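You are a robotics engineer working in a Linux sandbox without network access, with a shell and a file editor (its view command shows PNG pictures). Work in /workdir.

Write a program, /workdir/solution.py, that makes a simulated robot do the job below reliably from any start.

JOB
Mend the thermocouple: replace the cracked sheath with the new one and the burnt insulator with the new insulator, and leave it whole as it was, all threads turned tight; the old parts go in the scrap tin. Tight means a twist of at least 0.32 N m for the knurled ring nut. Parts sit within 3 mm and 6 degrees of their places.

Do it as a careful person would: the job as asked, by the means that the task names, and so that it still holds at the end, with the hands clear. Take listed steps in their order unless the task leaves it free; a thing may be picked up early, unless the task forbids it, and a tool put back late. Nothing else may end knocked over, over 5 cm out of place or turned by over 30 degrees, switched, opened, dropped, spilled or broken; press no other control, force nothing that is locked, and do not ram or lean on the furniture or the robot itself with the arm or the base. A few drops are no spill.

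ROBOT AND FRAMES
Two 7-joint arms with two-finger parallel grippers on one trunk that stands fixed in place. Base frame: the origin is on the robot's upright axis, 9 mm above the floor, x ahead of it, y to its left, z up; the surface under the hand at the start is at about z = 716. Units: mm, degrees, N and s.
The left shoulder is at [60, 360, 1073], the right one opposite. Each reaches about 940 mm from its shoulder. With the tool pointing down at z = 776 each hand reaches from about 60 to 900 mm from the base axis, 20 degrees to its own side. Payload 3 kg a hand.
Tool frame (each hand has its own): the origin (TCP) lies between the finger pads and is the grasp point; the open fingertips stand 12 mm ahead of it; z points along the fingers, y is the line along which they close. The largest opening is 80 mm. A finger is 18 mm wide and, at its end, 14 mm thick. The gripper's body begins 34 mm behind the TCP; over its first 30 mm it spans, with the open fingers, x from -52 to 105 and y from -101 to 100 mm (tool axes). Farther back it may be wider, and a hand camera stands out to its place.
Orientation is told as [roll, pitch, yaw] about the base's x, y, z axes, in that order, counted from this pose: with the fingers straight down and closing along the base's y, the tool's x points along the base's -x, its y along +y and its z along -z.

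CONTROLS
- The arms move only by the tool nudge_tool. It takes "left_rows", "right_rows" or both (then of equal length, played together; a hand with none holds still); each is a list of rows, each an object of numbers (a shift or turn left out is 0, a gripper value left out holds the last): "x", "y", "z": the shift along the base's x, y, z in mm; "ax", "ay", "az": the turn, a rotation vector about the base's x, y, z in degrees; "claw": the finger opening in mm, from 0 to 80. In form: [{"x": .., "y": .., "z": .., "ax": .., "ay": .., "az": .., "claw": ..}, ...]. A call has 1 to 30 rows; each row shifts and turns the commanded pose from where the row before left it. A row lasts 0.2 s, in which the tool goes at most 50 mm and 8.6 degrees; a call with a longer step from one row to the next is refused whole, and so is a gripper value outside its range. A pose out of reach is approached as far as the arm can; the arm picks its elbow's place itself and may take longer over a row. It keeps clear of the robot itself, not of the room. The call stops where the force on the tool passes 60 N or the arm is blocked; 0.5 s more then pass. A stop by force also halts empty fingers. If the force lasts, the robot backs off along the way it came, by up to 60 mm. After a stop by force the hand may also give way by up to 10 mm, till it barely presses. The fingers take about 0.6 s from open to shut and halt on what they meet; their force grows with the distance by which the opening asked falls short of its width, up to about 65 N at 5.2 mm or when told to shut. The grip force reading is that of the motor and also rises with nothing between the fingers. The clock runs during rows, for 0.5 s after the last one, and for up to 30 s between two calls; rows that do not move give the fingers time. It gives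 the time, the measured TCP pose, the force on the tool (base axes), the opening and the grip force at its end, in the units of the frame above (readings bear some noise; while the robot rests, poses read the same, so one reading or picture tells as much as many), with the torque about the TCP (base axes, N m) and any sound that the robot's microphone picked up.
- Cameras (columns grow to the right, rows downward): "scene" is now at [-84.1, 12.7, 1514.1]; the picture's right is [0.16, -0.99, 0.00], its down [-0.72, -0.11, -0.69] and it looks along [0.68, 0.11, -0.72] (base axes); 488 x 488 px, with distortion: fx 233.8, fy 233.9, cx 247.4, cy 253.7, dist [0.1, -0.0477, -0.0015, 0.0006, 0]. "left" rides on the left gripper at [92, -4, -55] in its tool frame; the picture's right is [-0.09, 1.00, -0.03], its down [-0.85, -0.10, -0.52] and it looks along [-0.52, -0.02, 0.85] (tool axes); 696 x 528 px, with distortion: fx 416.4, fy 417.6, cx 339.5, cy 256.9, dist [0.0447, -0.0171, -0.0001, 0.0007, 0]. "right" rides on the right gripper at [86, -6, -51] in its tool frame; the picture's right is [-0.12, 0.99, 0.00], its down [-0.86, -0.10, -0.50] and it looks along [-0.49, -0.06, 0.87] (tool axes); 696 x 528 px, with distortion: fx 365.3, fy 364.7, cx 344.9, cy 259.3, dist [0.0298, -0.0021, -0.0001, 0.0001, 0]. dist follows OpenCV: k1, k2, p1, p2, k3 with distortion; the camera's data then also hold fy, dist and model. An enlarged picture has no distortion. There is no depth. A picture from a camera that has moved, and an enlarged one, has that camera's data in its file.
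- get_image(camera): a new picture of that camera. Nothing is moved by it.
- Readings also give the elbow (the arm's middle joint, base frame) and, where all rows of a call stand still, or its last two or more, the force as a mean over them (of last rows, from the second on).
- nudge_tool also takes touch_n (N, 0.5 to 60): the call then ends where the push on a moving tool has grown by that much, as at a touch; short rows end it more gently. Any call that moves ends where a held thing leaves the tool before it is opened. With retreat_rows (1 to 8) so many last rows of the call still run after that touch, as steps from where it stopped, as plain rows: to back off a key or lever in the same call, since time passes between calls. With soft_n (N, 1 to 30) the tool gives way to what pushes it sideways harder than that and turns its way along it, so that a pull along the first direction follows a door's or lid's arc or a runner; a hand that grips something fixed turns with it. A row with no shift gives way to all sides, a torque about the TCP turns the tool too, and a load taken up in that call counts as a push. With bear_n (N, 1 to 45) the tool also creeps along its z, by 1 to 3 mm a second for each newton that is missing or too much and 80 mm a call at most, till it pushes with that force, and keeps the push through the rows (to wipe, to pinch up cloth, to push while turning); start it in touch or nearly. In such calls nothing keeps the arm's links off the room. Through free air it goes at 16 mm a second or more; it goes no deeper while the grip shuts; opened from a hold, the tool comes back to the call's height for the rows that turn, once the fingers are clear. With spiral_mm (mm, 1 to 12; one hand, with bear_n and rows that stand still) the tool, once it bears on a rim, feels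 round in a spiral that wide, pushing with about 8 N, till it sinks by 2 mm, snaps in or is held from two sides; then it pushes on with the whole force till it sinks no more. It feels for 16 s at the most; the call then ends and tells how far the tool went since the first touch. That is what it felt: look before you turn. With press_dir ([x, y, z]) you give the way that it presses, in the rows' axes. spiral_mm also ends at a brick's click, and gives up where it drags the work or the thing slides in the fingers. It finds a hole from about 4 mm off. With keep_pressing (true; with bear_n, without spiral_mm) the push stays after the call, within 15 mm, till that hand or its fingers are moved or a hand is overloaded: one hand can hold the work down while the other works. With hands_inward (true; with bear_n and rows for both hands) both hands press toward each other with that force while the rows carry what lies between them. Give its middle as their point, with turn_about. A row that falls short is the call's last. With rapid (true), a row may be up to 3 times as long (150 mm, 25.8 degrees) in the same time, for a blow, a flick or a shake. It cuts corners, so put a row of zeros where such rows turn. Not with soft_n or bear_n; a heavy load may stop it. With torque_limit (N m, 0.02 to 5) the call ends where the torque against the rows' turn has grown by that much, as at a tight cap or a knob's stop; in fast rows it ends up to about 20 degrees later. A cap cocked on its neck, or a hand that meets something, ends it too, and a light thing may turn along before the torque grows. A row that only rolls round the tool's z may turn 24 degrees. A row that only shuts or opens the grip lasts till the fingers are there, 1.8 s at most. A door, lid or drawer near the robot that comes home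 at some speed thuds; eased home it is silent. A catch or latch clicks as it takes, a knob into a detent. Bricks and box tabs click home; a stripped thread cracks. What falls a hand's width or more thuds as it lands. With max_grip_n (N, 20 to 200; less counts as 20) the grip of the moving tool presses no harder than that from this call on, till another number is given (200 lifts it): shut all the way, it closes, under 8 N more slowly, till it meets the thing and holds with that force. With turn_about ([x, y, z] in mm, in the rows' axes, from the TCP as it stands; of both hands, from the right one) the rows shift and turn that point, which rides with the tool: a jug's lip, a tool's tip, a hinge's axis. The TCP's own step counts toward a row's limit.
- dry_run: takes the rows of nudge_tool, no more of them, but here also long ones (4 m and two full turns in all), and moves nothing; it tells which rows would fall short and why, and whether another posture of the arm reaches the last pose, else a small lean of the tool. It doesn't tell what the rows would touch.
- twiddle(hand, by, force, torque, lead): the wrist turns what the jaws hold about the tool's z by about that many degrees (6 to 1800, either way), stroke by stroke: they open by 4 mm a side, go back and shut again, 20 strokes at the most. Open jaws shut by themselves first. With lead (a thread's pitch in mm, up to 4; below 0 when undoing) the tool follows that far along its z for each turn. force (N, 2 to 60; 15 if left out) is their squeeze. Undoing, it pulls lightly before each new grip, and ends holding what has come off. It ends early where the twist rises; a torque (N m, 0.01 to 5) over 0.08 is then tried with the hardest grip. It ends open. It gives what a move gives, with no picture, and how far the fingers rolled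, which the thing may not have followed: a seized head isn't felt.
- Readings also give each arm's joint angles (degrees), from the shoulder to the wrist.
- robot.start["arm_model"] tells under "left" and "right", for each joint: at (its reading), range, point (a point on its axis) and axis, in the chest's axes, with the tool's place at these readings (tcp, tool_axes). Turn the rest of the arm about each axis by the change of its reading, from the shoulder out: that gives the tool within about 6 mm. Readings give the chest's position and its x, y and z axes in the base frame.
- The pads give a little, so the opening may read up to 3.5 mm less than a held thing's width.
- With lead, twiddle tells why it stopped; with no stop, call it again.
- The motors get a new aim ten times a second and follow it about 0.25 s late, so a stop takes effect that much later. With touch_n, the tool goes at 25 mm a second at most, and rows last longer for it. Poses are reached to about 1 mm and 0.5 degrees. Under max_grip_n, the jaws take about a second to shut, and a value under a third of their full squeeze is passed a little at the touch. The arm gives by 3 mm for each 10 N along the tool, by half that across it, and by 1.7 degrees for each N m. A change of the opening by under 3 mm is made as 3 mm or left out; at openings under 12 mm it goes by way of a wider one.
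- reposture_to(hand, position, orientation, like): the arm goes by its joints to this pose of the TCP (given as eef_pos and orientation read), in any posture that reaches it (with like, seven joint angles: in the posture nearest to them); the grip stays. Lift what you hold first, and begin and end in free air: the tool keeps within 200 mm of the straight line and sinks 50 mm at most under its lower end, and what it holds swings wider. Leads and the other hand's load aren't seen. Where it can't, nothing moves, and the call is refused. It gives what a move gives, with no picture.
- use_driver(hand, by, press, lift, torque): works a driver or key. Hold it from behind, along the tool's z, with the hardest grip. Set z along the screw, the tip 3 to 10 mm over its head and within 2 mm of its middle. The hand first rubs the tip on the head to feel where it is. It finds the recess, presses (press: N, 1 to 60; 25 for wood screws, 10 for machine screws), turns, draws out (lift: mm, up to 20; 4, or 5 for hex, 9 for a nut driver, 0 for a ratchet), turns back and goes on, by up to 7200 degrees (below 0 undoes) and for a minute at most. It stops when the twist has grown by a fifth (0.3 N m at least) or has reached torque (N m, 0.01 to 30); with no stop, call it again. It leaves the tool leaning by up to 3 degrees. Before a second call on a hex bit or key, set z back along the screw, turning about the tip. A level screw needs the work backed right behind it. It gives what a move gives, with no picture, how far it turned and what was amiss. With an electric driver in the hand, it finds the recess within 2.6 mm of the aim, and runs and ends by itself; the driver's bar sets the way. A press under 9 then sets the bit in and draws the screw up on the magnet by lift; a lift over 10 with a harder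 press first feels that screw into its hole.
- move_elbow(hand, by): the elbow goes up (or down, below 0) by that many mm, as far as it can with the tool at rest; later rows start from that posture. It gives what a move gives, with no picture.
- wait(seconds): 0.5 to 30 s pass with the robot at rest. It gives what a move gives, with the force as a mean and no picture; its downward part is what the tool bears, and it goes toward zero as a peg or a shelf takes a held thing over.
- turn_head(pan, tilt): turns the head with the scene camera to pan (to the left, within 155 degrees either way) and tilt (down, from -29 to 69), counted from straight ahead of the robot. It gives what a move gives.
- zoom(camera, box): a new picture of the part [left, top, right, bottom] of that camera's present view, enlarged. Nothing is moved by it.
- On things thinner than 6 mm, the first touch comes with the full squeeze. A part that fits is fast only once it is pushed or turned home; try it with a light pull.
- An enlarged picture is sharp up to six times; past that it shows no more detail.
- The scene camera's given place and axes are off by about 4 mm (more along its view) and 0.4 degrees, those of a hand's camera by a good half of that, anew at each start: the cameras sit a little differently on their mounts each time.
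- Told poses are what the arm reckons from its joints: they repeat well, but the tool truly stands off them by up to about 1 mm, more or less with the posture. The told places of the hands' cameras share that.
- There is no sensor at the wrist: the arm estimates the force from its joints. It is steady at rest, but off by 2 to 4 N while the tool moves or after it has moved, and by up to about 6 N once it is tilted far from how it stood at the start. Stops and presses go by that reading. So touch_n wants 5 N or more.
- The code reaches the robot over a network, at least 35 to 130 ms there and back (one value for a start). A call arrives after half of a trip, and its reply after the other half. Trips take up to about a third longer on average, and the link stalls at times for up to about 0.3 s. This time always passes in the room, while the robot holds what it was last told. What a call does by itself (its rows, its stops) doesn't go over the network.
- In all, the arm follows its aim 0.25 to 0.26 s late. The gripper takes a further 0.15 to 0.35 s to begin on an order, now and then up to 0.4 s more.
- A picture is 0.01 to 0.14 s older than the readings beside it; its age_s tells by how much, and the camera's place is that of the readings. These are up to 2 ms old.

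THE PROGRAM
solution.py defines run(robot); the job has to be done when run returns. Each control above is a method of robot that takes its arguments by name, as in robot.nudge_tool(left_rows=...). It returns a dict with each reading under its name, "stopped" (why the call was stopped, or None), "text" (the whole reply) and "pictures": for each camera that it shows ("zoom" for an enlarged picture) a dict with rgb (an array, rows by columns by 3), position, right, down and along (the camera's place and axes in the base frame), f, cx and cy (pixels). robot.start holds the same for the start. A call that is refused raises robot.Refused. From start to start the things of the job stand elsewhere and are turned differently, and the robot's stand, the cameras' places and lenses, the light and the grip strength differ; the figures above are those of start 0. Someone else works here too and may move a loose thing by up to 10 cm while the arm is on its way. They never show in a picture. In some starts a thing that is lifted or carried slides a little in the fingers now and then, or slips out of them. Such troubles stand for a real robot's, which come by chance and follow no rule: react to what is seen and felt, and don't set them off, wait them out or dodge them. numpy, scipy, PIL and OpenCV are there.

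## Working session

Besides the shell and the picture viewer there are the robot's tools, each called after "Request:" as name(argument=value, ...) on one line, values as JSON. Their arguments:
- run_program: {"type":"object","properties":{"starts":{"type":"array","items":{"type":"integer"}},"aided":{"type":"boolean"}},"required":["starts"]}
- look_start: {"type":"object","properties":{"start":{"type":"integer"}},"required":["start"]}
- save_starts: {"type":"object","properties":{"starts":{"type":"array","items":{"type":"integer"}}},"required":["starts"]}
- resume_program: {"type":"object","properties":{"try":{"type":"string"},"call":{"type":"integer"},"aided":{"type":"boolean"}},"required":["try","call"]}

Start 0 reads:
time_s: 0.0
left_eef_pos: [552.9, 230.9, 1099.2]
left_orientation: [-0.1, 0.1, 0.1]
left_wrist_force: [0.0, 0.0, 0.0]
left_ft_torque: [0.01, 0.0, 0.0]
left_finger_gap: 80.0
left_finger_force: 0.0
left_joint angles: [8.0, -7.7, 6.4, 123.1, 1.1, 64.6, 13.9]
left_elbow: [96.9, 345.0, 1397.0]
right_eef_pos: [554.2, -197.2, 1134.2]
right_orientation: [0.0, 0.0, 0.0]
right_wrist_force: [-0.4, -0.4, -0.6]
right_ft_torque: [0.04, -0.03, 0.0]
right_finger_gap: 80.0
right_finger_force: 0.1
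right_joint angles: [12.0, -7.0, 6.0, 117.2, 0.8, 69.7, 17.6]
right_elbow: [99.9, -342.9, 1397.0]
chest position: [-0.0, 0.1, 1072.9]
chest axes: [[1.0, 0.0, 0.0], [0.0, 1.0, 0.0], [0.0, 0.0, 1.0]]
head pan, tilt: [9.0, 46.5]
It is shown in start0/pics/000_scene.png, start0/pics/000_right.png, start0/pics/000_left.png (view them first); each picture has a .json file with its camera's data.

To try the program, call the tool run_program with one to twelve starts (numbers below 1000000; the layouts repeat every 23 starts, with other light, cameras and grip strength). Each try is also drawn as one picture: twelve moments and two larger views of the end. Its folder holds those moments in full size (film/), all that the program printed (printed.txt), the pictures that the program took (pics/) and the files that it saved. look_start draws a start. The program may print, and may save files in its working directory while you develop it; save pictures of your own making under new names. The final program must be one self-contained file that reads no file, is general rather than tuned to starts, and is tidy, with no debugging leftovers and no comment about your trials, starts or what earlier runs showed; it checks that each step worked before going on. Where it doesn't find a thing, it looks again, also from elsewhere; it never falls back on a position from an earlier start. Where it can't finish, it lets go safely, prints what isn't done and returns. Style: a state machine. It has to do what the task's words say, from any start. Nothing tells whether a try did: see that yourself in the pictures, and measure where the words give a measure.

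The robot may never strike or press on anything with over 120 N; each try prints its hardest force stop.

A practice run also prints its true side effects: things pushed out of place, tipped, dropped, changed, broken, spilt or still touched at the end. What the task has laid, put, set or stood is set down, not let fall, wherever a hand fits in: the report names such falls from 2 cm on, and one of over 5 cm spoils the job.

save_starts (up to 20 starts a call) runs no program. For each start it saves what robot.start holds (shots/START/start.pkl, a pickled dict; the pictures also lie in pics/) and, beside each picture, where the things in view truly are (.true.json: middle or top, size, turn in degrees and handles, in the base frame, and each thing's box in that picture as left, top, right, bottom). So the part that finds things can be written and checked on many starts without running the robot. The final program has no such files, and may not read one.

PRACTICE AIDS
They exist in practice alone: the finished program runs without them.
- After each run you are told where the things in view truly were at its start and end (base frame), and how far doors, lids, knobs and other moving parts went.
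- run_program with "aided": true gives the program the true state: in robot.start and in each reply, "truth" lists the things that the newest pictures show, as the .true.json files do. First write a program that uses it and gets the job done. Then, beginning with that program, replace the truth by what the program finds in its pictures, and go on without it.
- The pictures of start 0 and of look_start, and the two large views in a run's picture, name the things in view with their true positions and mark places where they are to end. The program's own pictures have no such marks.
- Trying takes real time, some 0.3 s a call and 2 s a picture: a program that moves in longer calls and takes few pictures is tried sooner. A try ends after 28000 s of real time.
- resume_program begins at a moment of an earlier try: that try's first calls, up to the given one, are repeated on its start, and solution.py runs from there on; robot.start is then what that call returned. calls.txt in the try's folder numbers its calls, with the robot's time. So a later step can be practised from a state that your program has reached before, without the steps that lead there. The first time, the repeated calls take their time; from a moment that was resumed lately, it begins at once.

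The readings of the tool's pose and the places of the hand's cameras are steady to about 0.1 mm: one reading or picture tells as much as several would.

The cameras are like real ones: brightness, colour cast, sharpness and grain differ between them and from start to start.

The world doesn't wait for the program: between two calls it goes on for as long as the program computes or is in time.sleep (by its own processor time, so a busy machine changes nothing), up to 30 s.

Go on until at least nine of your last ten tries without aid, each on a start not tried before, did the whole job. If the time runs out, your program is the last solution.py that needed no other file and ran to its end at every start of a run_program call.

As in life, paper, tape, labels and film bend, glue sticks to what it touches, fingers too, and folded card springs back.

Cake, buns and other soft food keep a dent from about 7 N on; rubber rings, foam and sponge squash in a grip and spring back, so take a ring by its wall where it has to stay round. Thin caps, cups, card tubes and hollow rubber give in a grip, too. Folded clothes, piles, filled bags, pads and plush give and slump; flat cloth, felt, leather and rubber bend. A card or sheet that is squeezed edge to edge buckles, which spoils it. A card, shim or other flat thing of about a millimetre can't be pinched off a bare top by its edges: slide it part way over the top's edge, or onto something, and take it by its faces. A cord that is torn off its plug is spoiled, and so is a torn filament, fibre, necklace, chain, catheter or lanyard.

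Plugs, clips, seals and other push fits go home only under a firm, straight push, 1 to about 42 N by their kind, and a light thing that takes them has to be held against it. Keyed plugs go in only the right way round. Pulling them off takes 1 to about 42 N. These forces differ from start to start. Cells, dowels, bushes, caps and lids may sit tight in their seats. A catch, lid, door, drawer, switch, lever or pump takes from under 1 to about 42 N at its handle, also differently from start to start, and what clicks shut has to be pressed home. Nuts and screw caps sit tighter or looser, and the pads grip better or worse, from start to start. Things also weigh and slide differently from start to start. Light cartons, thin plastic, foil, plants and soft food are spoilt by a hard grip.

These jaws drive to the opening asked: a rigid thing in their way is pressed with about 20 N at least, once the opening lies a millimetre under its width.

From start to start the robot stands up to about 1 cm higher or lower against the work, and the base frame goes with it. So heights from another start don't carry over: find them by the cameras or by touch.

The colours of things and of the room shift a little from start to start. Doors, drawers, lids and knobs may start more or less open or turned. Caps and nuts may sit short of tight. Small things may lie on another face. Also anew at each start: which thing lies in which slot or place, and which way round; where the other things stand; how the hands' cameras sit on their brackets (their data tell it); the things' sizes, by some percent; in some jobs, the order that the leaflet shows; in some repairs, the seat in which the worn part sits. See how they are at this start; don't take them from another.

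```bash
cd /workdir && ls -laR . | head -50 && cat start0/pics/*.json && nproc && free -g && python3 -c "import cv2, numpy, scipy; print(cv2.__version__, numpy.__version__, scipy.__version__)"
```

```text
.:
total 16
drwxr-xr-x  4 agent agent 4096 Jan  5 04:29 .
drwxr-xr-x 22 root  root  4096 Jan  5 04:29 ..
drwxr-xr-x  2 agent agent 4096 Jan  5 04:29 pics
drwxr-xr-x  3 agent agent 4096 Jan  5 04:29 start0

./pics:
total 8
drwxr-xr-x 2 agent agent 4096 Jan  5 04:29 .
drwxr-xr-x 4 agent agent 4096 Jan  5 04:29 ..

./start0:
total 12
drwxr-xr-x 3 agent agent 4096 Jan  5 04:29 .
drwxr-xr-x 4 agent agent 4096 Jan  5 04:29 ..
drwxr-xr-x 2 agent agent 4096 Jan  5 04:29 pics

./start0/pics:
total 1292
drwxr-xr-x 2 agent agent   4096 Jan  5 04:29 .
drwxr-xr-x 3 agent agent   4096 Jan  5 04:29 ..
-rw-r--r-- 1 agent agent    274 Jan  1  1970 000_left.json
-rw-r--r-- 1 agent agent 531367 Jan  1  1970 000_left.png
-rw-r--r-- 1 agent agent    274 Jan  1  1970 000_right.json
-rw-r--r-- 1 agent agent 420188 Jan  1  1970 000_right.png
-rw-r--r-- 1 agent agent    270 Jan  1  1970 000_scene.json
-rw-r--r-- 1 agent agent 345544 Jan  1  1970 000_scene.png
{"position": [461.8, 226.7, 1154.6], "right": [0.09, 0.9955, 0.0301], "down": [0.8496, -0.0926, 0.5192], "along": [0.5196, -0.0211, -0.8541], "f": 416.4, "cx": 339.5, "cy": 256.9, "fy": 417.6, "dist": [0.0447, -0.0171, -0.0001, 0.0007, 0], "model": "radial", "age_s": 0.034}{"position": [467.6, -203.1, 1186.1], "right": [0.1148, 0.9934, 0.0028], "down": [0.862, -0.101, 0.4967], "along": [0.4937, -0.0546, -0.868], "f": 365.3, "cx": 344.9, "cy": 259.3, "fy": 364.7, "dist": [0.0298, -0.0021, -0.0001, 0.0001, 0], "model": "radial", "age_s": 0.047}{"position": [-84.1, 12.7, 1514.1], "right": [0.1565, -0.9877, 0.0], "down": [-0.7161, -0.1135, -0.6887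], "along": [0.6802, 0.1078, -0.725], "f": 233.8, "cx": 247.4, "cy": 253.7, "fy": 233.9, "dist": [0.1, -0.0477, -0.0015, 0.0006, 0], "model": "radial", "age_s": 0.053}2
               total        used        free      shared  buff/cache   available
Mem:               3           0           3           0           0           3
Swap:              0           0           0
4.12.0 2.3.5 1.16.1
```

View /workdir/start0/pics/000_scene.png

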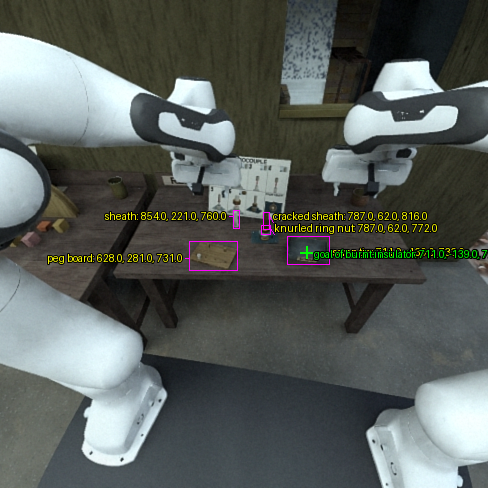

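View /workdir/start0/pics/000_right.png

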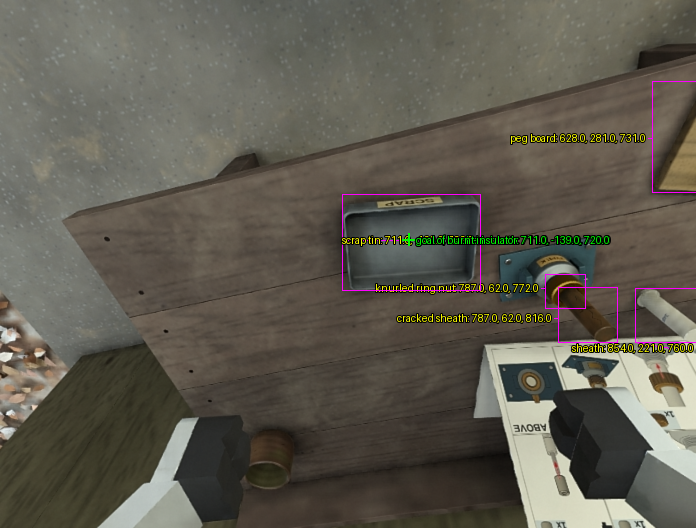

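View /workdir/start0/pics/000_left.png

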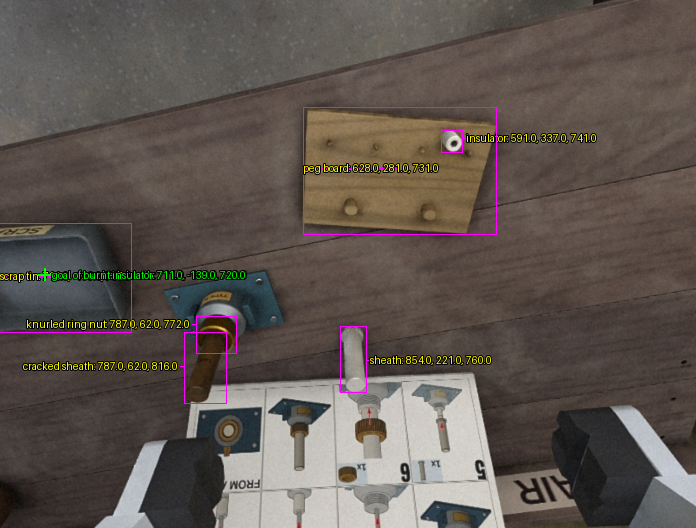

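Request:
save_starts(starts=[0,1,2,3,4,5,6,7,8,9,10,11])

```text
shots/0: start.pkl, pics/000_scene.true.json, pics/000_right.true.json, pics/000_left.true.json
shots/1: start.pkl, pics/000_scene.true.json, pics/000_right.true.json, pics/000_left.true.json
shots/2: start.pkl, pics/000_scene.true.json, pics/000_right.true.json, pics/000_left.true.json
shots/3: start.pkl, pics/000_scene.true.json, pics/000_right.true.json, pics/000_left.true.json
shots/4: start.pkl, pics/000_scene.true.json, pics/000_right.true.json, pics/000_left.true.json
shots/5: start.pkl, pics/000_scene.true.json, pics/000_right.true.json, pics/000_left.true.json
shots/6: start.pkl, pics/000_scene.true.json, pics/000_right.true.json, pics/000_left.true.json
shots/7: start.pkl, pics/000_scene.true.json, pics/000_right.true.json, pics/000_left.true.json
shots/8: start.pkl, pics/000_scene.true.json, pics/000_right.true.json, pics/000_left.true.json
shots/9: start.pkl, pics/000_scene.true.json, pics/000_right.true.json, pics/000_left.true.json
shots/10: start.pkl, pics/000_scene.true.json, pics/000_right.true.json, pics/000_left.true.json
shots/11: start.pkl, pics/000_scene.true.json, pics/000_right.true.json, pics/000_left.true.json
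```

Request:
look_start(start=1)

```text
time_s: 0.0
left_eef_pos: [659.7, 218.8, 1107.0]
left_orientation: [-0.1, -0.1, 0.0]
left_wrist_force: [0.0, 0.0, 0.0]
left_ft_torque: [0.0, 0.0, 0.0]
left_finger_gap: 79.9
left_finger_force: 0.1
left_joint angles: [9.6, 10.5, 4.0, 99.6, -0.7, 69.8, 13.7]
left_elbow: [196.0, 331.0, 1369.0]
right_eef_pos: [650.6, -250.9, 1113.1]
right_orientation: [0.0, 0.0, 0.0]
right_wrist_force: [-0.2, 0.0, -0.1]
right_ft_torque: [-0.01, -0.01, 0.0]
right_finger_gap: 79.9
right_finger_force: 0.1
right_joint angles: [5.6, 7.7, 5.1, 102.6, -0.7, 69.8, 10.9]
right_elbow: [181.9, -341.1, 1375.2]
chest position: [-0.0, 0.0, 1072.9]
chest axes: [[1.0, 0.0, 0.0], [0.0, 1.0, 0.0], [0.0, 0.0, 1.0]]
head pan, tilt: [-0.8, 49.2]
pictures: runs/002_start1/pics/000_scene.png, runs/002_start1/pics/000_right.png, runs/002_start1/pics/000_left.png
```

Request:
save_starts(starts=[12,13,14,15,16,17,18,19,20,21,22])

```text
shots/12: start.pkl, pics/000_scene.true.json, pics/000_right.true.json, pics/000_left.true.json
shots/13: start.pkl, pics/000_scene.true.json, pics/000_right.true.json, pics/000_left.true.json
shots/14: start.pkl, pics/000_scene.true.json, pics/000_right.true.json, pics/000_left.true.json
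shots/15: start.pkl, pics/000_scene.true.json, pics/000_right.true.json, pics/000_left.true.json
shots/16: start.pkl, pics/000_scene.true.json, pics/000_right.true.json, pics/000_left.true.json
shots/17: start.pkl, pics/000_scene.true.json, pics/000_right.true.json, pics/000_left.true.json
shots/18: start.pkl, pics/000_scene.true.json, pics/000_right.true.json, pics/000_left.true.json
shots/19: start.pkl, pics/000_scene.true.json, pics/000_right.true.json, pics/000_left.true.json
shots/20: start.pkl, pics/000_scene.true.json, pics/000_right.true.json, pics/000_left.true.json
shots/21: start.pkl, pics/000_scene.true.json, pics/000_right.true.json, pics/000_left.true.json
shots/22: start.pkl, pics/000_scene.true.json, pics/000_right.true.json, pics/000_left.true.json
```

```bash
cd /workdir && cat shots/0/pics/000_left.true.json; echo; cat shots/0/pics/000_scene.true.json; echo; python3 -c "
import pickle
d=pickle.load(open('shots/0/start.pkl','rb'))
for k,v in d.items():
    if k=='pictures':
        for c,p in v.items(): print(c,{a:(b if a!='rgb' else b.shape) for a,b in p.items()})
    else: print(k,':',v)
"
```

```text
{"time_s": 0.0, "things": [{"name": "insulator", "centre": [591.0, 337.0, 741.0], "size": [15.0, 15.0, 23.0], "yaw": 83.0, "tilt": 0, "foot_top_z": [730.0, 752.0], "box": [441, 130, 462, 152]}, {"name": "sheath", "centre": [854.0, 221.0, 760.0], "size": [31.0, 30.0, 88.0], "yaw": 12.0, "tilt": 0, "foot_top_z": [716.0, 805.0], "box": [340, 326, 366, 392]}, {"name": "knurled ring nut", "centre": [787.0, 62.0, 772.0], "size": [43.0, 43.0, 20.0], "yaw": -83.0, "tilt": 0, "foot_top_z": [763.0, 782.0], "box": [196, 316, 236, 353]}, {"name": "cracked sheath", "centre": [787.0, 62.0, 816.0], "size": [31.0, 30.0, 88.0], "yaw": -83.0, "tilt": 0, "foot_top_z": [772.0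, 860.0], "box": [184, 332, 226, 403]}, {"name": "scrap tin", "top": [711.0, -139.0, 720.0], "size": [169.0, 117.0], "yaw": -92.0}, {"name": "peg board", "centre": [628.0, 281.0, 731.0], "size": [189.0, 123.0, 30.0], "yaw": -100.0, "tilt": 0, "foot_top_z": [716.0, 747.0], "box": [303, 107, 496, 234]}, {"name": "scrap tin", "centre": [711.0, -139.0, 733.0], "size": [175.0, 123.0, 33.0], "yaw": -92.0, "tilt": 0, "foot_top_z": [716.0, 750.0], "box": [-24, 223, 131, 332]}]}
{"time_s": 0.0, "things": [{"name": "insulator", "centre": [591.0, 337.0, 741.0], "size": [15.0, 15.0, 23.0], "yaw": 83.0, "tilt": 0, "foot_top_z": [730.0, 752.0]}, {"name": "sheath", "centre": [854.0, 221.0, 760.0], "size": [31.0, 30.0, 88.0], "yaw": 12.0, "tilt": 0, "foot_top_z": [716.0, 805.0], "box": [233, 210, 239, 228]}, {"name": "knurled ring nut", "centre": [787.0, 62.0, 772.0], "size": [43.0, 43.0, 20.0], "yaw": -83.0, "tilt": 0, "foot_top_z": [763.0, 782.0], "box": [261, 225, 270, 234]}, {"name": "cracked sheath", "centre": [787.0, 62.0, 816.0], "size": [31.0, 30.0, 88.0], "yaw": -83.0, "tilt": 0, "foot_top_z": [772.0, 860.0], "box": [263, 212, 269, 229]}, {"name": "scrap tin", "top": [711.0, -139.0, 720.0], "size": [169.0, 117.0], "yaw": -92.0}, {"name": "peg board", "centre": [628.0, 281.0, 731.0], "size": [189.0, 123.0, 30.0], "yaw": -100.0, "tilt": 0, "foot_top_z": [716.0, 747.0], "box": [189, 241, 237, 270]}, {"name": "scrap tin", "centre": [711.0, -139.0, 733.0], "size": [175.0, 123.0, 33.0], "yaw": -92.0, "tilt": 0, "foot_top_z": [716.0, 750.0], "box": [287, 236, 329, 264]}]}
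stopped : None
text : time_s: 0.0
left_eef_pos: [552.9, 230.9, 1099.2]
left_orientation: [-0.1, 0.1, 0.1]
left_wrist_force: [0.0, 0.0, 0.0]
left_ft_torque: [0.01, 0.0, 0.0]
left_finger_gap: 80.0
left_finger_force: 0.0
left_joint angles: [8.0, -7.7, 6.4, 123.1, 1.1, 64.6, 13.9]
left_elbow: [96.9, 345.0, 1397.0]
right_eef_pos: [554.2, -197.2, 1134.2]
right_orientation: [0.0, 0.0, 0.0]
right_wrist_force: [-0.4, -0.4, -0.6]
right_ft_torque: [0.04, -0.03, 0.0]
right_finger_gap: 80.0
right_finger_force: 0.1
right_joint angles: [12.0, -7.0, 6.0, 117.2, 0.8, 69.7, 17.6]
right_elbow: [99.9, -342.9, 1397.0]
chest position: [-0.0, 0.1, 1072.9]
chest axes: [[1.0, 0.0, 0.0], [0.0, 1.0, 0.0], [0.0, 0.0, 1.0]]
head pan, tilt: [9.0, 46.5]
time_s : 0.0
left_eef_pos : [552.9, 230.9, 1099.2]
left_orientation : [-0.1, 0.1, 0.1]
left_wrist_force : [0.0, 0.0, 0.0]
left_ft_torque : [0.01, 0.0, 0.0]
left_finger_gap : 80.0
left_finger_force : 0.0
left_joint angles : [8.0, -7.7, 6.4, 123.1, 1.1, 64.6, 13.9]
left_elbow : [96.9, 345.0, 1397.0]
right_eef_pos : [554.2, -197.2, 1134.2]
right_orientation : [0.0, 0.0, 0.0]
right_wrist_force : [-0.4, -0.4, -0.6]
right_ft_torque : [0.04, -0.03, 0.0]
right_finger_gap : 80.0
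right_finger_force : 0.1
right_joint angles : [12.0, -7.0, 6.0, 117.2, 0.8, 69.7, 17.6]
right_elbow : [99.9, -342.9, 1397.0]
chest position : [-0.0, 0.1, 1072.9]
chest axes : [[1.0, 0.0, 0.0], [0.0, 1.0, 0.0], [0.0, 0.0, 1.0]]
head pan, tilt : [9.0, 46.5]
scene {'position': array([ -84.1,   12.7, 1514.1]), 'right': array([ 0.1565, -0.9877,  0.    ]), 'down': array([-0.7161, -0.1135, -0.6887]), 'along': array([ 0.6802,  0.1078, -0.725 ]), 'f': 233.8, 'cx': 247.4, 'cy': 253.7, 'fy': 233.9, 'dist': array([ 0.1   , -0.0477, -0.0015,  0.0006,  0.    ]), 'model': 'radial', 'age_s': 0.053, 'rgb': (488, 488, 3)}
right {'position': array([ 467.6, -203.1, 1186.1]), 'right': array([0.1148, 0.9934, 0.0028]), 'down': array([ 0.862 , -0.101 ,  0.4967]), 'along': array([ 0.4937, -0.0546, -0.868 ]), 'f': 365.3, 'cx': 344.9, 'cy': 259.3, 'fy': 364.7, 'dist': array([ 0.0298, -0.0021, -0.0001,  0.0001,  0.    ]), 'model': 'radial', 'age_s': 0.047, 'rgb': (528, 696, 3)}
left {'position': array([ 461.8,  226.7, 1154.6]), 'right': array([0.09  , 0.9955, 0.0301]), 'down': array([ 0.8496, -0.0926,  0.5192]), 'along': array([ 0.5196, -0.0211, -0.8541]), 'f': 416.4, 'cx': 339.5, 'cy': 256.9, 'fy': 417.6, 'dist': array([ 0.0447, -0.0171, -0.0001,  0.0007,  0.    ]), 'model': 'radial', 'age_s': 0.034, 'rgb': (528, 696, 3)}
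arm_model : {'left': {'at': [7.95, -7.69, 6.42, 123.14, 1.05, 64.61, 13.93], 'range': [[-164.0, 164.0], [-99.0, 99.0], [-164.0, 164.0], [6.0, 174.0], [-164.0, 164.0], [-33.0, 179.0], [-209.0, 119.0]], 'point': [[60.0, 360.0, 0.0], [60.0, 360.0, 0.0], [18.1, 365.9, 313.2], [97.3, 345.5, 324.1], [467.9, 252.3, 233.3], [467.9, 252.3, 233.3], [553.1, 231.1, 126.1]], 'axis': [[0.0, 0.0, -1.0], [0.1384, 0.9904, 0.0], [0.1325, -0.0185, -0.991], [0.2473, 0.9688, 0.015], [-0.8761, 0.217, 0.4305], [0.2397, 0.9709, -0.0016], [0.0022, 0.0012, 1.0]], 'slides': [False, False, False, False, False, False, False], 'tcp': [552.9, 230.9, 26.1], 'tool_axes': [[-1.0, -0.0011, 0.0022], [-0.0011, 1.0, -0.0011], [-0.0022, -0.0012, -1.0]]}, 'right': {'at': [11.98, -7.0, 5.98, 117.2, 0.79, 69.75, 17.63], 'range': [[-164.0, 164.0], [-99.0, 99.0], [-164.0, 164.0], [6.0, 174.0], [-164.0, 164.0], [-33.0, 179.0], [-209.0, 119.0]], 'point': [[60.0, -360.0, 0.0], [60.0, -360.0, 0.0], [22.3, -368.0, 313.6], [100.2, -342.7, 323.6], [470.4, -223.7, 268.2], [470.4, -223.7, 268.2], [554.3, -197.0, 161.2]], 'axis': [[0.0, 0.0, 1.0], [-0.2075, 0.9782, 0.0], [-0.1192, -0.0253, 0.9925], [-0.3076, 0.9514, -0.0127], [0.8941, 0.2844, -0.346], [-0.3031, 0.953, 0.0002], [0.0001, 0.0002, -1.0]], 'slides': [False, False, False, False, False, False, False], 'tcp': [554.3, -197.0, 61.2], 'tool_axes': [[-1.0, -0.0002, -0.0001], [-0.0002, 1.0, 0.0002], [0.0001, 0.0002, -1.0]]}}
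```

View /workdir/runs/002_start1/pics/000_scene.png

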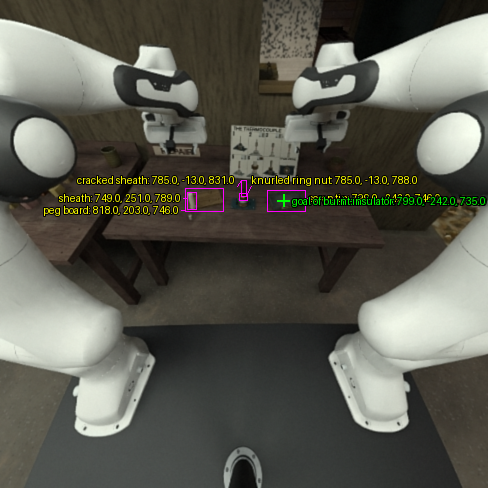

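View /workdir/runs/002_start1/pics/000_left.png

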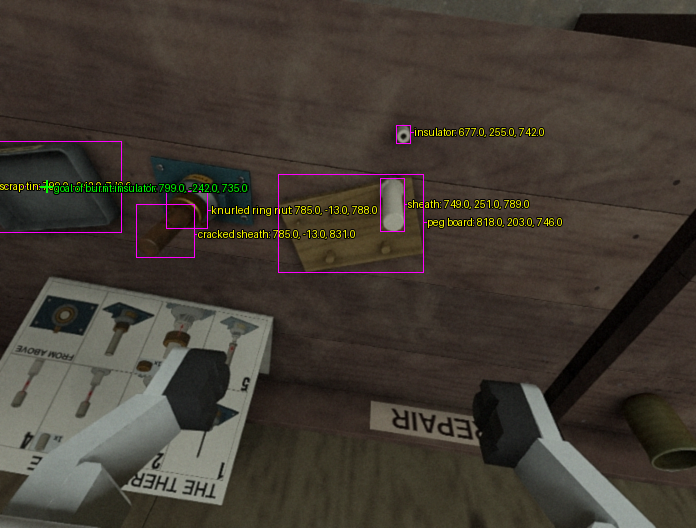

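```bash
cd /workdir && cat > tab.py <<'E'
import json,glob,pickle
for s in range(23):
    th={}
    for c in ('scene','left','right'):
        for t in json.load(open(f'shots/{s}/pics/000_{c}.true.json'))['things']:
            if 'centre' in t: th[t['name']]=t
    d=pickle.load(open(f'shots/{s}/start.pkl','rb'))
    print('==',s,d['left_eef_pos'],d['right_eef_pos'],[round(d['pictures'][c]['f']) for c in ('scene','left','right')],[d['pictures'][c]['rgb'].shape[:2] for c in ('scene','left','right')])
    for n,t in th.items(): print('   %-17s'%n,[int(x) for x in t['centre']],[int(x) for x in t['size']],int(t['yaw']),t['tilt'],[int(x) for x in t['foot_top_z']])
E
python3 tab.py
```

```text
== 0 [552.9, 230.9, 1099.2] [554.2, -197.2, 1134.2] [234, 416, 365] [(488, 488), (528, 696), (528, 696)]
   insulator         [591, 337, 741] [15, 15, 23] 83 0 [730, 752]
   sheath            [854, 221, 760] [31, 30, 88] 12 0 [716, 805]
   knurled ring nut  [787, 62, 772] [43, 43, 20] -83 0 [763, 782]
   cracked sheath    [787, 62, 816] [31, 30, 88] -83 0 [772, 860]
   peg board         [628, 281, 731] [189, 123, 30] -100 0 [716, 747]
   scrap tin         [711, -139, 733] [175, 123, 33] -92 0 [716, 750]
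== 1 [659.7, 218.8, 1107.0] [650.6, -250.9, 1113.1] [212, 330, 402] [(488, 488), (528, 696), (528, 696)]
   insulator         [677, 255, 742] [15, 15, 23] 123 0 [731, 754]
   sheath            [749, 251, 789] [31, 30, 89] 129 0 [744, 833]
   knurled ring nut  [785, -13, 788] [44, 44, 20] -93 0 [778, 798]
   cracked sheath    [785, -13, 831] [31, 30, 89] -93 0 [787, 876]
   peg board         [818, 203, 746] [190, 124, 30] -72 0 [731, 761]
   scrap tin         [799, -242, 746] [174, 113, 30] -79 0 [731, 761]
== 2 [571.4, 318.4, 1152.2] [519.4, -151.9, 1099.0] [178, 408, 419] [(488, 488), (528, 696), (528, 696)]
   insulator         [616, 107, 747] [16, 16, 24] -14 0 [734, 759]
   sheath            [636, 199, 782] [34, 32, 95] -148 0 [734, 830]
   knurled ring nut  [755, 50, 781] [47, 47, 21] -88 0 [770, 791]
   cracked sheath    [755, 50, 828] [34, 32, 95] -88 0 [780, 875]
   peg board         [618, 202, 736] [204, 132, 33] -83 0 [720, 753]
== 3 [460.0, 402.9, 1108.9] [593.0, -116.5, 1072.0] [211, 360, 372] [(488, 488), (528, 696), (528, 696)]
   insulator         [659, 318, 740] [15, 15, 22] 60 0 [728, 751]
   sheath            [795, 351, 772] [31, 29, 87] 34 0 [728, 815]
   knurled ring nut  [802, 218, 784] [43, 43, 20] -80 0 [774, 794]
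   cracked sheath    [802, 218, 827] [31, 29, 87] -80 0 [783, 870]
   scrap tin         [752, 18, 745] [176, 121, 34] -48 0 [728, 762]
== 4 [652.4, 238.2, 1137.1] [552.0, -335.7, 1106.4] [196, 385, 340] [(488, 488), (528, 696), (528, 696)]
   insulator         [678, 185, 740] [16, 16, 25] 165 0 [728, 752]
   sheath            [811, 221, 790] [34, 32, 96] 111 0 [742, 838]
   knurled ring nut  [747, -98, 789] [47, 47, 22] -99 0 [778, 800]
   cracked sheath    [747, -98, 836] [34, 32, 96] -99 0 [788, 885]
   scrap tin         [725, -270, 745] [160, 128, 34] -107 0 [728, 762]
   peg board         [804, 184, 744] [206, 134, 33] -120 0 [728, 761]
== 5 [422.8, 353.0, 1165.9] [484.7, 13.2, 1166.8] [225, 405, 362] [(488, 488), (528, 696), (528, 696)]
   insulator         [817, 322, 744] [16, 16, 24] -42 0 [732, 756]
   sheath            [675, 481, 746] [33, 32, 94] 17 92 [722, 770]
   knurled ring nut  [739, 354, 792] [46, 46, 21] -86 0 [781, 802]
   cracked sheath    [739, 354, 838] [33, 32, 94] -86 0 [791, 885]
== 6 [607.9, 339.7, 1045.9] [551.4, -127.7, 1148.8] [205, 392, 351] [(488, 488), (528, 696), (528, 696)]
   insulator         [751, 271, 737] [15, 15, 23] -117 0 [726, 749]
   sheath            [698, 99, 770] [31, 30, 88] 166 0 [726, 814]
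   knurled ring nut  [772, 146, 782] [43, 43, 20] -77 0 [772, 792]
   cracked sheath    [772, 146, 826] [31, 30, 88] -77 0 [782, 870]
   peg board         [716, 426, 741] [189, 123, 30] -111 0 [726, 756]
== 7 [484.0, 31.3, 1111.7] [549.0, -374.6, 1070.2] [187, 399, 401] [(488, 488), (528, 696), (528, 696)]
   insulator         [839, -265, 743] [17, 17, 25] -81 0 [731, 756]
   sheath            [645, -13, 779] [34, 32, 97] 34 0 [731, 828]
   knurled ring nut  [776, -203, 792] [48, 48, 22] -94 0 [782, 803]
   cracked sheath    [776, -203, 840] [34, 32, 97] -94 0 [792, 889]
   scrap tin         [641, -299, 747] [183, 116, 31] 117 0 [731, 762]
== 8 [617.3, 163.5, 1159.6] [526.4, -273.7, 1104.3] [244, 411, 375] [(488, 488), (528, 696), (528, 696)]
   insulator         [791, 223, 759] [16, 16, 24] -70 0 [747, 771]
   sheath            [683, 7, 780] [33, 32, 94] 173 0 [733, 827]
   knurled ring nut  [760, -35, 793] [46, 46, 21] -92 0 [783, 804]
   cracked sheath    [760, -35, 840] [33, 32, 94] -92 0 [793, 887]
   scrap tin         [682, -189, 749] [176, 129, 31] -117 0 [733, 764]
   peg board         [760, 187, 749] [201, 131, 32] -128 0 [733, 765]
== 9 [584.7, 186.8, 1103.7] [574.8, -304.3, 1130.6] [220, 380, 359] [(488, 488), (528, 696), (528, 696)]
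   insulator         [832, 186, 733] [15, 15, 22] -54 0 [722, 744]
   sheath            [647, 190, 765] [31, 29, 87] 87 0 [722, 809]
   knurled ring nut  [766, 7, 777] [43, 43, 20] -90 0 [768, 787]
   cracked sheath    [766, 7, 820] [31, 29, 87] -90 0 [777, 864]
   peg board         [702, 300, 737] [186, 121, 30] -124 0 [722, 752]
   scrap tin         [671, -180, 739] [165, 124, 34] -35 0 [722, 756]
== 10 [637.4, 232.1, 1146.8] [562.2, -266.1, 1070.2] [240, 345, 353] [(488, 488), (528, 696), (528, 696)]
   insulator         [697, -27, 730] [16, 16, 23] -147 0 [719, 742]
   sheath            [771, 290, 778] [32, 30, 91] 172 0 [732, 823]
   knurled ring nut  [772, -74, 777] [45, 45, 20] -95 0 [766, 787]
   cracked sheath    [772, -74, 821] [32, 30, 91] -95 0 [776, 867]
   scrap tin         [789, -369, 735] [158, 126, 32] -96 0 [719, 751]
   peg board         [789, 252, 734] [194, 126, 31] -93 0 [719, 750]
== 11 [630.4, 245.5, 1124.9] [543.4, -206.4, 1049.2] [232, 388, 337] [(488, 488), (528, 696), (528, 696)]
   insulator         [699, 245, 730] [15, 15, 23] 105 0 [719, 742]
   sheath            [683, 187, 763] [31, 30, 88] -1 0 [719, 807]
   knurled ring nut  [750, 70, 775] [44, 44, 20] -92 0 [765, 785]
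   cracked sheath    [750, 70, 819] [31, 30, 88] -92 0 [775, 863]
   scrap tin         [814, -193, 736] [158, 127, 34] -57 0 [719, 753]
   peg board         [743, 365, 734] [189, 123, 30] -87 0 [719, 749]
== 12 [484.1, 188.5, 1089.6] [483.5, -222.6, 1120.7] [238, 351, 396] [(488, 488), (528, 696), (528, 696)]
   insulator         [824, 246, 755] [16, 16, 24] -16 0 [743, 767]
   sheath            [857, 77, 775] [33, 31, 92] -177 0 [729, 821]
   knurled ring nut  [763, -87, 788] [45, 45, 21] -90 0 [777, 798]
   cracked sheath    [763, -87, 833] [33, 31, 92] -90 0 [787, 880]
   peg board         [728, 270, 745] [197, 128, 32] -50 0 [729, 761]
== 13 [432.3, 292.8, 1151.9] [559.7, -176.9, 1091.1] [195, 391, 349] [(488, 488), (528, 696), (528, 696)]
   insulator         [751, 233, 740] [15, 15, 23] 13 0 [728, 751]
   sheath            [679, 360, 786] [32, 30, 90] -172 0 [741, 831]
   knurled ring nut  [791, 111, 785] [44, 44, 20] -76 0 [775, 795]
   cracked sheath    [791, 111, 829] [32, 30, 90] -76 0 [785, 874]
== 14 [496.9, 208.2, 1113.0] [564.7, -301.2, 1137.0] [238, 400, 388] [(488, 488), (528, 696), (528, 696)]
   insulator         [625, 131, 727] [16, 16, 24] 9 0 [716, 739]
   sheath            [632, 272, 775] [33, 31, 92] -162 0 [729, 821]
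   knurled ring nut  [755, -22, 774] [45, 45, 21] -92 0 [764, 784]
   cracked sheath    [755, -22, 820] [33, 31, 92] -92 0 [774, 866]
   scrap tin         [693, -242, 733] [178, 124, 35] -52 0 [715, 750]
   peg board         [709, 271, 731] [197, 128, 32] -155 0 [715, 747]
== 15 [653.4, 220.6, 1079.5] [602.6, -251.3, 1145.1] [250, 404, 361] [(488, 488), (528, 696), (528, 696)]
   insulator         [753, 154, 734] [16, 16, 24] 11 0 [722, 745]
   sheath            [687, 0, 768] [33, 31, 92] 118 0 [722, 814]
   knurled ring nut  [760, 36, 780] [45, 45, 21] -83 0 [770, 791]
   cracked sheath    [760, 36, 826] [33, 31, 92] -83 0 [780, 872]
   peg board         [675, 295, 737] [197, 128, 32] -79 0 [722, 753]
== 16 [442.6, 341.0, 1059.4] [581.0, -100.4, 1072.3] [221, 344, 388] [(488, 488), (528, 696), (528, 696)]
   insulator         [536, 390, 739] [16, 16, 24] 72 0 [728, 751]
   sheath            [722, 239, 774] [33, 31, 93] -153 0 [728, 820]
   knurled ring nut  [735, 138, 787] [46, 46, 21] -80 0 [776, 797]
   cracked sheath    [735, 138, 832] [33, 31, 93] -80 0 [786, 879]
   scrap tin         [698, -68, 743] [176, 125, 31] -116 0 [728, 758]
   peg board         [654, 428, 743] [198, 129, 32] -105 0 [728, 759]
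== 17 [556.0, 296.2, 1081.9] [564.3, -225.9, 1118.5] [215, 353, 401] [(488, 488), (528, 696), (528, 696)]
   insulator         [685, 130, 732] [15, 15, 23] 164 0 [720, 743]
   sheath            [755, 247, 764] [31, 30, 88] 31 0 [720, 809]
   knurled ring nut  [791, 127, 776] [43, 43, 20] -82 0 [767, 786]
   cracked sheath    [791, 127, 820] [31, 30, 88] -82 0 [776, 864]
   peg board         [727, 414, 735] [188, 123, 30] -52 0 [720, 751]
== 18 [523.0, 207.2, 1117.9] [595.8, -162.9, 1157.1] [223, 356, 374] [(488, 488), (528, 696), (528, 696)]
   insulator         [700, 218, 737] [17, 17, 25] -51 0 [725, 750]
   sheath            [682, 82, 773] [34, 32, 97] 67 0 [725, 822]
   knurled ring nut  [754, 105, 787] [48, 48, 22] -89 0 [776, 797]
   cracked sheath    [754, 105, 834] [34, 32, 97] -89 0 [786, 883]
== 19 [626.8, 177.3, 1101.9] [428.1, -301.0, 1089.1] [228, 376, 337] [(488, 488), (528, 696), (528, 696)]
   insulator         [848, -92, 732] [15, 15, 23] -107 90 [722, 742]
   sheath            [622, 147, 783] [32, 30, 90] -10 0 [738, 828]
   knurled ring nut  [770, -86, 782] [44, 44, 20] -91 0 [772, 792]
   cracked sheath    [770, -86, 826] [32, 30, 90] -91 0 [781, 871]
   peg board         [636, 103, 740] [192, 125, 31] -104 0 [725, 755]
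== 20 [543.3, 188.3, 1077.4] [617.9, -230.6, 1050.4] [226, 363, 372] [(488, 488), (528, 696), (528, 696)]
   insulator         [828, 359, 748] [16, 16, 23] 123 0 [737, 760]
   sheath            [720, 35, 769] [32, 31, 91] -60 0 [723, 814]
   knurled ring nut  [805, 68, 781] [45, 45, 20] -100 0 [771, 791]
   cracked sheath    [805, 68, 826] [32, 31, 91] -100 0 [781, 872]
   scrap tin         [731, -240, 740] [169, 112, 34] -113 0 [723, 757]
   peg board         [779, 347, 739] [195, 127, 31] -113 0 [723, 754]
== 21 [636.4, 218.9, 1128.0] [607.4, -238.4, 1074.3] [188, 407, 376] [(488, 488), (528, 696), (528, 696)]
   insulator         [571, 205, 758] [15, 15, 22] 74 0 [747, 769]
   sheath            [629, 164, 790] [30, 29, 86] 108 0 [747, 833]
   knurled ring nut  [770, -33, 789] [42, 42, 19] -87 0 [779, 799]
   cracked sheath    [770, -33, 832] [30, 29, 86] -87 0 [788, 875]
   scrap tin         [772, -237, 749] [176, 115, 30] -78 0 [734, 764]
   peg board         [631, 171, 749] [185, 120, 30] -80 0 [734, 764]
== 22 [626.9, 213.4, 1051.2] [500.1, -287.7, 1074.4] [184, 409, 394] [(488, 488), (528, 696), (528, 696)]
   insulator         [628, 186, 729] [15, 15, 23] 84 0 [718, 741]
   sheath            [816, 96, 762] [31, 30, 89] -11 0 [718, 807]
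   knurled ring nut  [757, -57, 775] [44, 44, 20] -88 0 [765, 785]
   cracked sheath    [757, -57, 819] [31, 30, 89] -88 0 [774, 863]
   peg board         [736, 163, 733] [190, 124, 30] -124 0 [718, 748]
   scrap tin         [661, -276, 735] [165, 123, 34] -67 0 [718, 751]
```

```bash
cd /workdir && mkdir -p v && cat > mont.py <<'E'
import pickle,numpy as np,cv2,sys
for name,ss in (('a',range(0,8)),('b',range(8,16)),('c',range(16,23))):
    tiles=[]
    for s in ss:
        d=pickle.load(open(f'shots/{s}/start.pkl','rb'))
        t=np.hstack([cv2.resize(d['pictures'][c]['rgb'][::-1,::-1],(464,352),interpolation=cv2.INTER_AREA) for c in ('left','right')]).copy()
        cv2.putText(t,str(s),(5,25),0,0.9,(255,255,0),2)
        tiles.append(t)
    if len(tiles)%2: tiles.append(tiles[0]*0)
    im=np.vstack([np.hstack(tiles[i:i+2]) for i in range(0,len(tiles),2)])
    cv2.imwrite(f'v/m{name}.jpg',im[...,::-1])
E
python3 mont.py
```

```text
(no output)
```

View /workdir/v/ma.jpg

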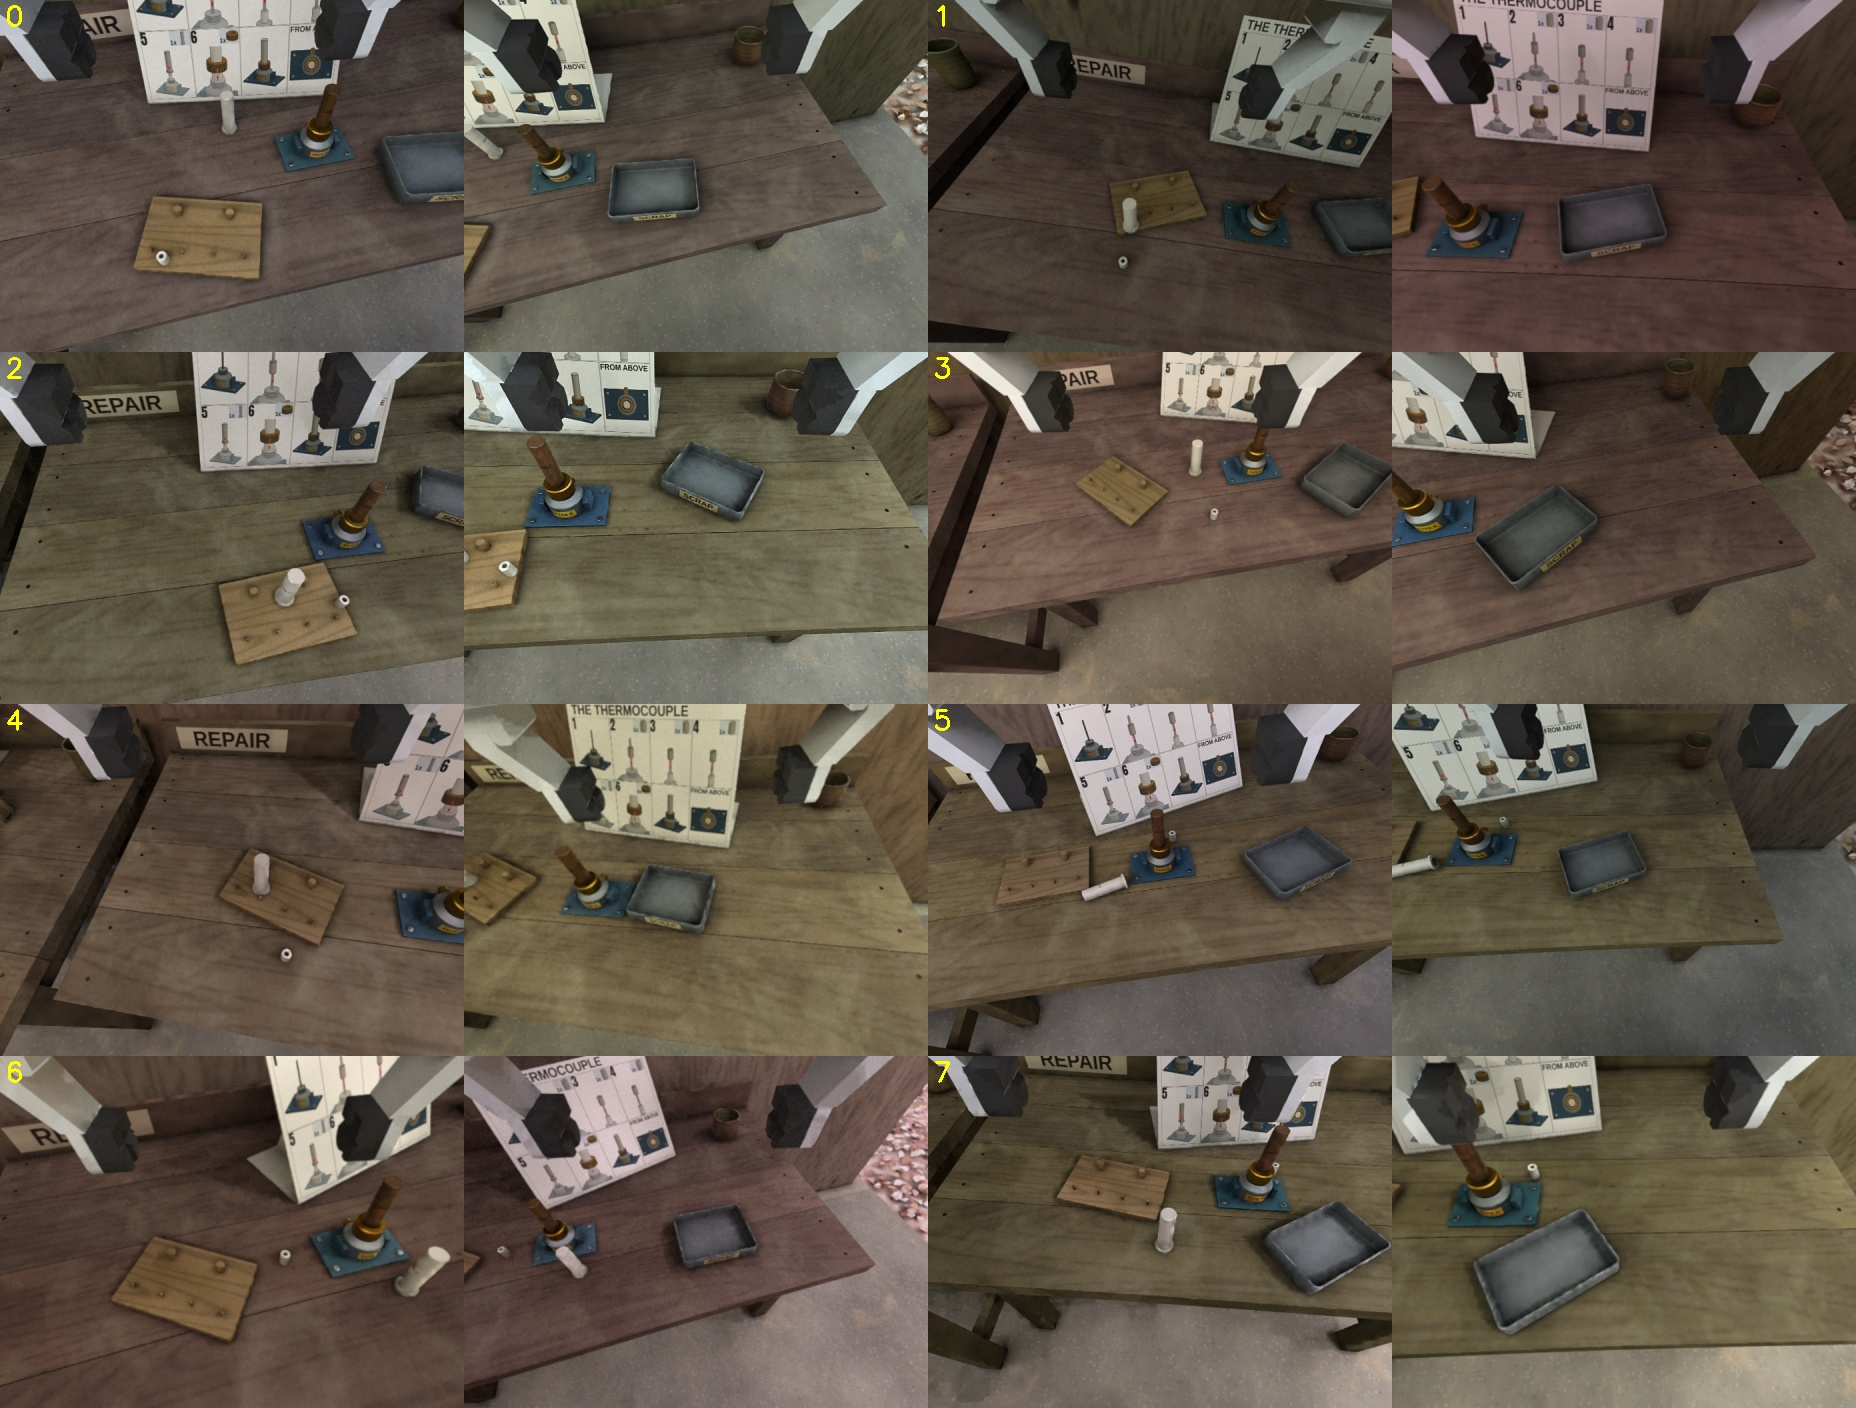

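```bash
cd /workdir && cat > solution.py <<'E'
import numpy as np, cv2, json
def proj(p,P):
    d=np.array(P,float)-p['position']; z=d@p['along']
    return np.array([p['cx']+p['f']*(d@p['right'])/z,p['cy']+p['f']*(d@p['down'])/z]),z
def run(robot):
    r=robot.start
    def mv(h,to):
        nonlocal r
        d=np.array(to,float)-np.array(r[h+'_eef_pos']); n=int(np.linalg.norm(d)/45)+1
        r=robot.nudge_tool(**{h+'_rows':[dict(x=d[0]/n,y=d[1]/n,z=d[2]/n)]*n})
        print(r['text']); print(r.keys(), r['pictures'].keys())
    def zoom(h,P,size):
        p=robot.get_image(camera=h)['pictures'][h]
        c,z=proj(p,P); s=p['f']*size/z/2
        q=robot.zoom(camera=h,box=[int(c[0]-s),int(c[1]-s),int(c[0]+s),int(c[1]+s)])
        print(q['text'],{k:(v if k!='rgb' else v.shape) for k,v in q['pictures']['zoom'].items()})
        print(q.get('truth'))
    q=robot.zoom(camera='scene',box=[205,150,295,225])
    mv('left',[700,160,1000])
    mv('left',[730,62,910])
    zoom('left',[787,62,800],160)
    zoom('left',[787,62,770],80)
    mv('left',[700,281,860])
    zoom('left',[628,281,735],200)
    mv('left',[800,221,860])
    zoom('left',[854,221,760],100)
    mv('left',[560,337,820])
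    zoom('left',[591,337,740],50)
    mv('left',[700,160,950])
    r=robot.nudge_tool(left_rows=[dict(ay=-7)]*6)
    robot.get_image(camera='left')
E
```

```text
(no output)
```

Request:
run_program(starts=[0], aided=true)

```text
start 0: the program crashed; ended at 6 s after 10 calls; force stops 0; side effects: none; picture: runs/004_start0/film.png
truly, at the start (base frame, mm): insulator middle [591.0, 337.0, 741.0], turned 83.0 degrees; sheath middle [854.0, 221.0, 760.0], turned 12.0 degrees; knurled ring nut middle [787.0, 62.0, 772.0], turned -83.0 degrees; cracked sheath middle [787.0, 62.0, 816.0], turned -83.0 degrees; scrap tin top [711.0, -139.0, 720.0], turned -92.0 degrees; peg board middle [628.0, 281.0, 731.0], turned -100.0 degrees; scrap tin middle [711.0, -139.0, 733.0], turned -92.0 degrees
truly, at the end (base frame, mm): sheath middle [854.0, 221.0, 760.0], turned 12.0 degrees; knurled ring nut middle [787.0, 62.0, 772.0], turned -83.0 degrees; cracked sheath middle [787.0, 62.0, 816.0], turned -83.0 degrees; scrap tin top [711.0, -139.0, 720.0], turned -92.0 degrees; peg board middle [628.0, 281.0, 731.0], turned -100.0 degrees; leaflet middle [1028.0, 183.0, 846.0], turned -93.0 degrees; scrap tin middle [711.0, -139.0, 733.0], turned -92.0 degrees
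scrap tin', 'top': [711.0, -139.0, 720.0], 'size': [169.0, 117.0], 'yaw': -92.0}, {'name': 'scrap tin', 'centre': [711.0, -139.0, 733.0], 'size': [175.0, 123.0, 33.0], 'yaw': -92.0, 'tilt': 0, 'foot_top_z': [716.0, 750.0]}, {'name': 'peg board', 'centre': [628.0, 281.0, 731.0], 'size': [189.0, 123.0, 30.0], 'yaw': -100.0, 'tilt': 0, 'foot_top_z': [716.0, 747.0]}, {'name': 'leaflet', 'centre': [1028.0, 183.0, 846.0], 'size': [409.0, 188.0, 259.0], 'yaw': -93.0, 'tilt': 0, 'foot_top_z': [716.0, 975.0]}]
time_s: 5.4
left_eef_pos: [700.3, 280.8, 860.0]
left_orientation: [-0.2, 0.0, 0.0]
left_wrist_force: [0.3, 0.1, -0.5]
left_ft_torque: [-0.03, 0.04, 0.1]
left_finger_gap: 80.0
left_finger_force: 0.1
left_joint angles: [2.2, 32.4, 5.1, 105.6, -3.8, 42.3, 9.4]
left_elbow: [298.0, 343.0, 1296.0]
right_eef_pos: [554.1, -197.3, 1134.3]
right_orientation: [0.0, 0.0, 0.0]
right_wrist_force: [-1.3, -1.4, -0.3]
right_ft_torque: [0.13, -0.19, 0.03]
right_finger_gap: 80.0
right_finger_force: 0.1
right_joint angles: [12.0, -7.0, 6.0, 117.2, 0.8, 69.8, 17.6]
right_elbow: [99.9, -342.9, 1397.0]
left joints allow a turn about the tool's z of: [250.0, -140.0]
chest position: [-0.0, -0.1, 1072.9]
chest axes: [[1.0, 0.0001, 0.0], [-0.0001, 1.0, 0.0002], [0.0, -0.0002, 1.0]]
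head pan, tilt: [9.0, 46.5]
dict_keys(['stopped', 'text', 'time_s', 'left_eef_pos', 'left_orientation', 'left_wrist_force', 'left_ft_torque', 'left_finger_gap', 'left_finger_force', 'left_joint angles', 'left_elbow', 'right_eef_pos', 'right_orientation', 'right_wrist_force', 'right_ft_torque', 'right_finger_gap', 'right_finger_force', 'right_joint angles', 'right_elbow', "left joints allow a turn about the tool's z of", 'chest position', 'chest axes', 'head pan, tilt', 'truth', 'pictures']) dict_keys([])
Traceback (most recent call last):
  File "solution.py", line 24, in run
    zoom('left',[628,281,735],200)
    ~~~~^^^^^^^^^^^^^^^^^^^^^^^^^^
  File "solution.py", line 15, in zoom
    q=robot.zoom(camera=h,box=[int(c[0]-s),int(c[1]-s),int(c[0]+s),int(c[1]+s)])
Refused: -197 is not a number from 0 to 528
```

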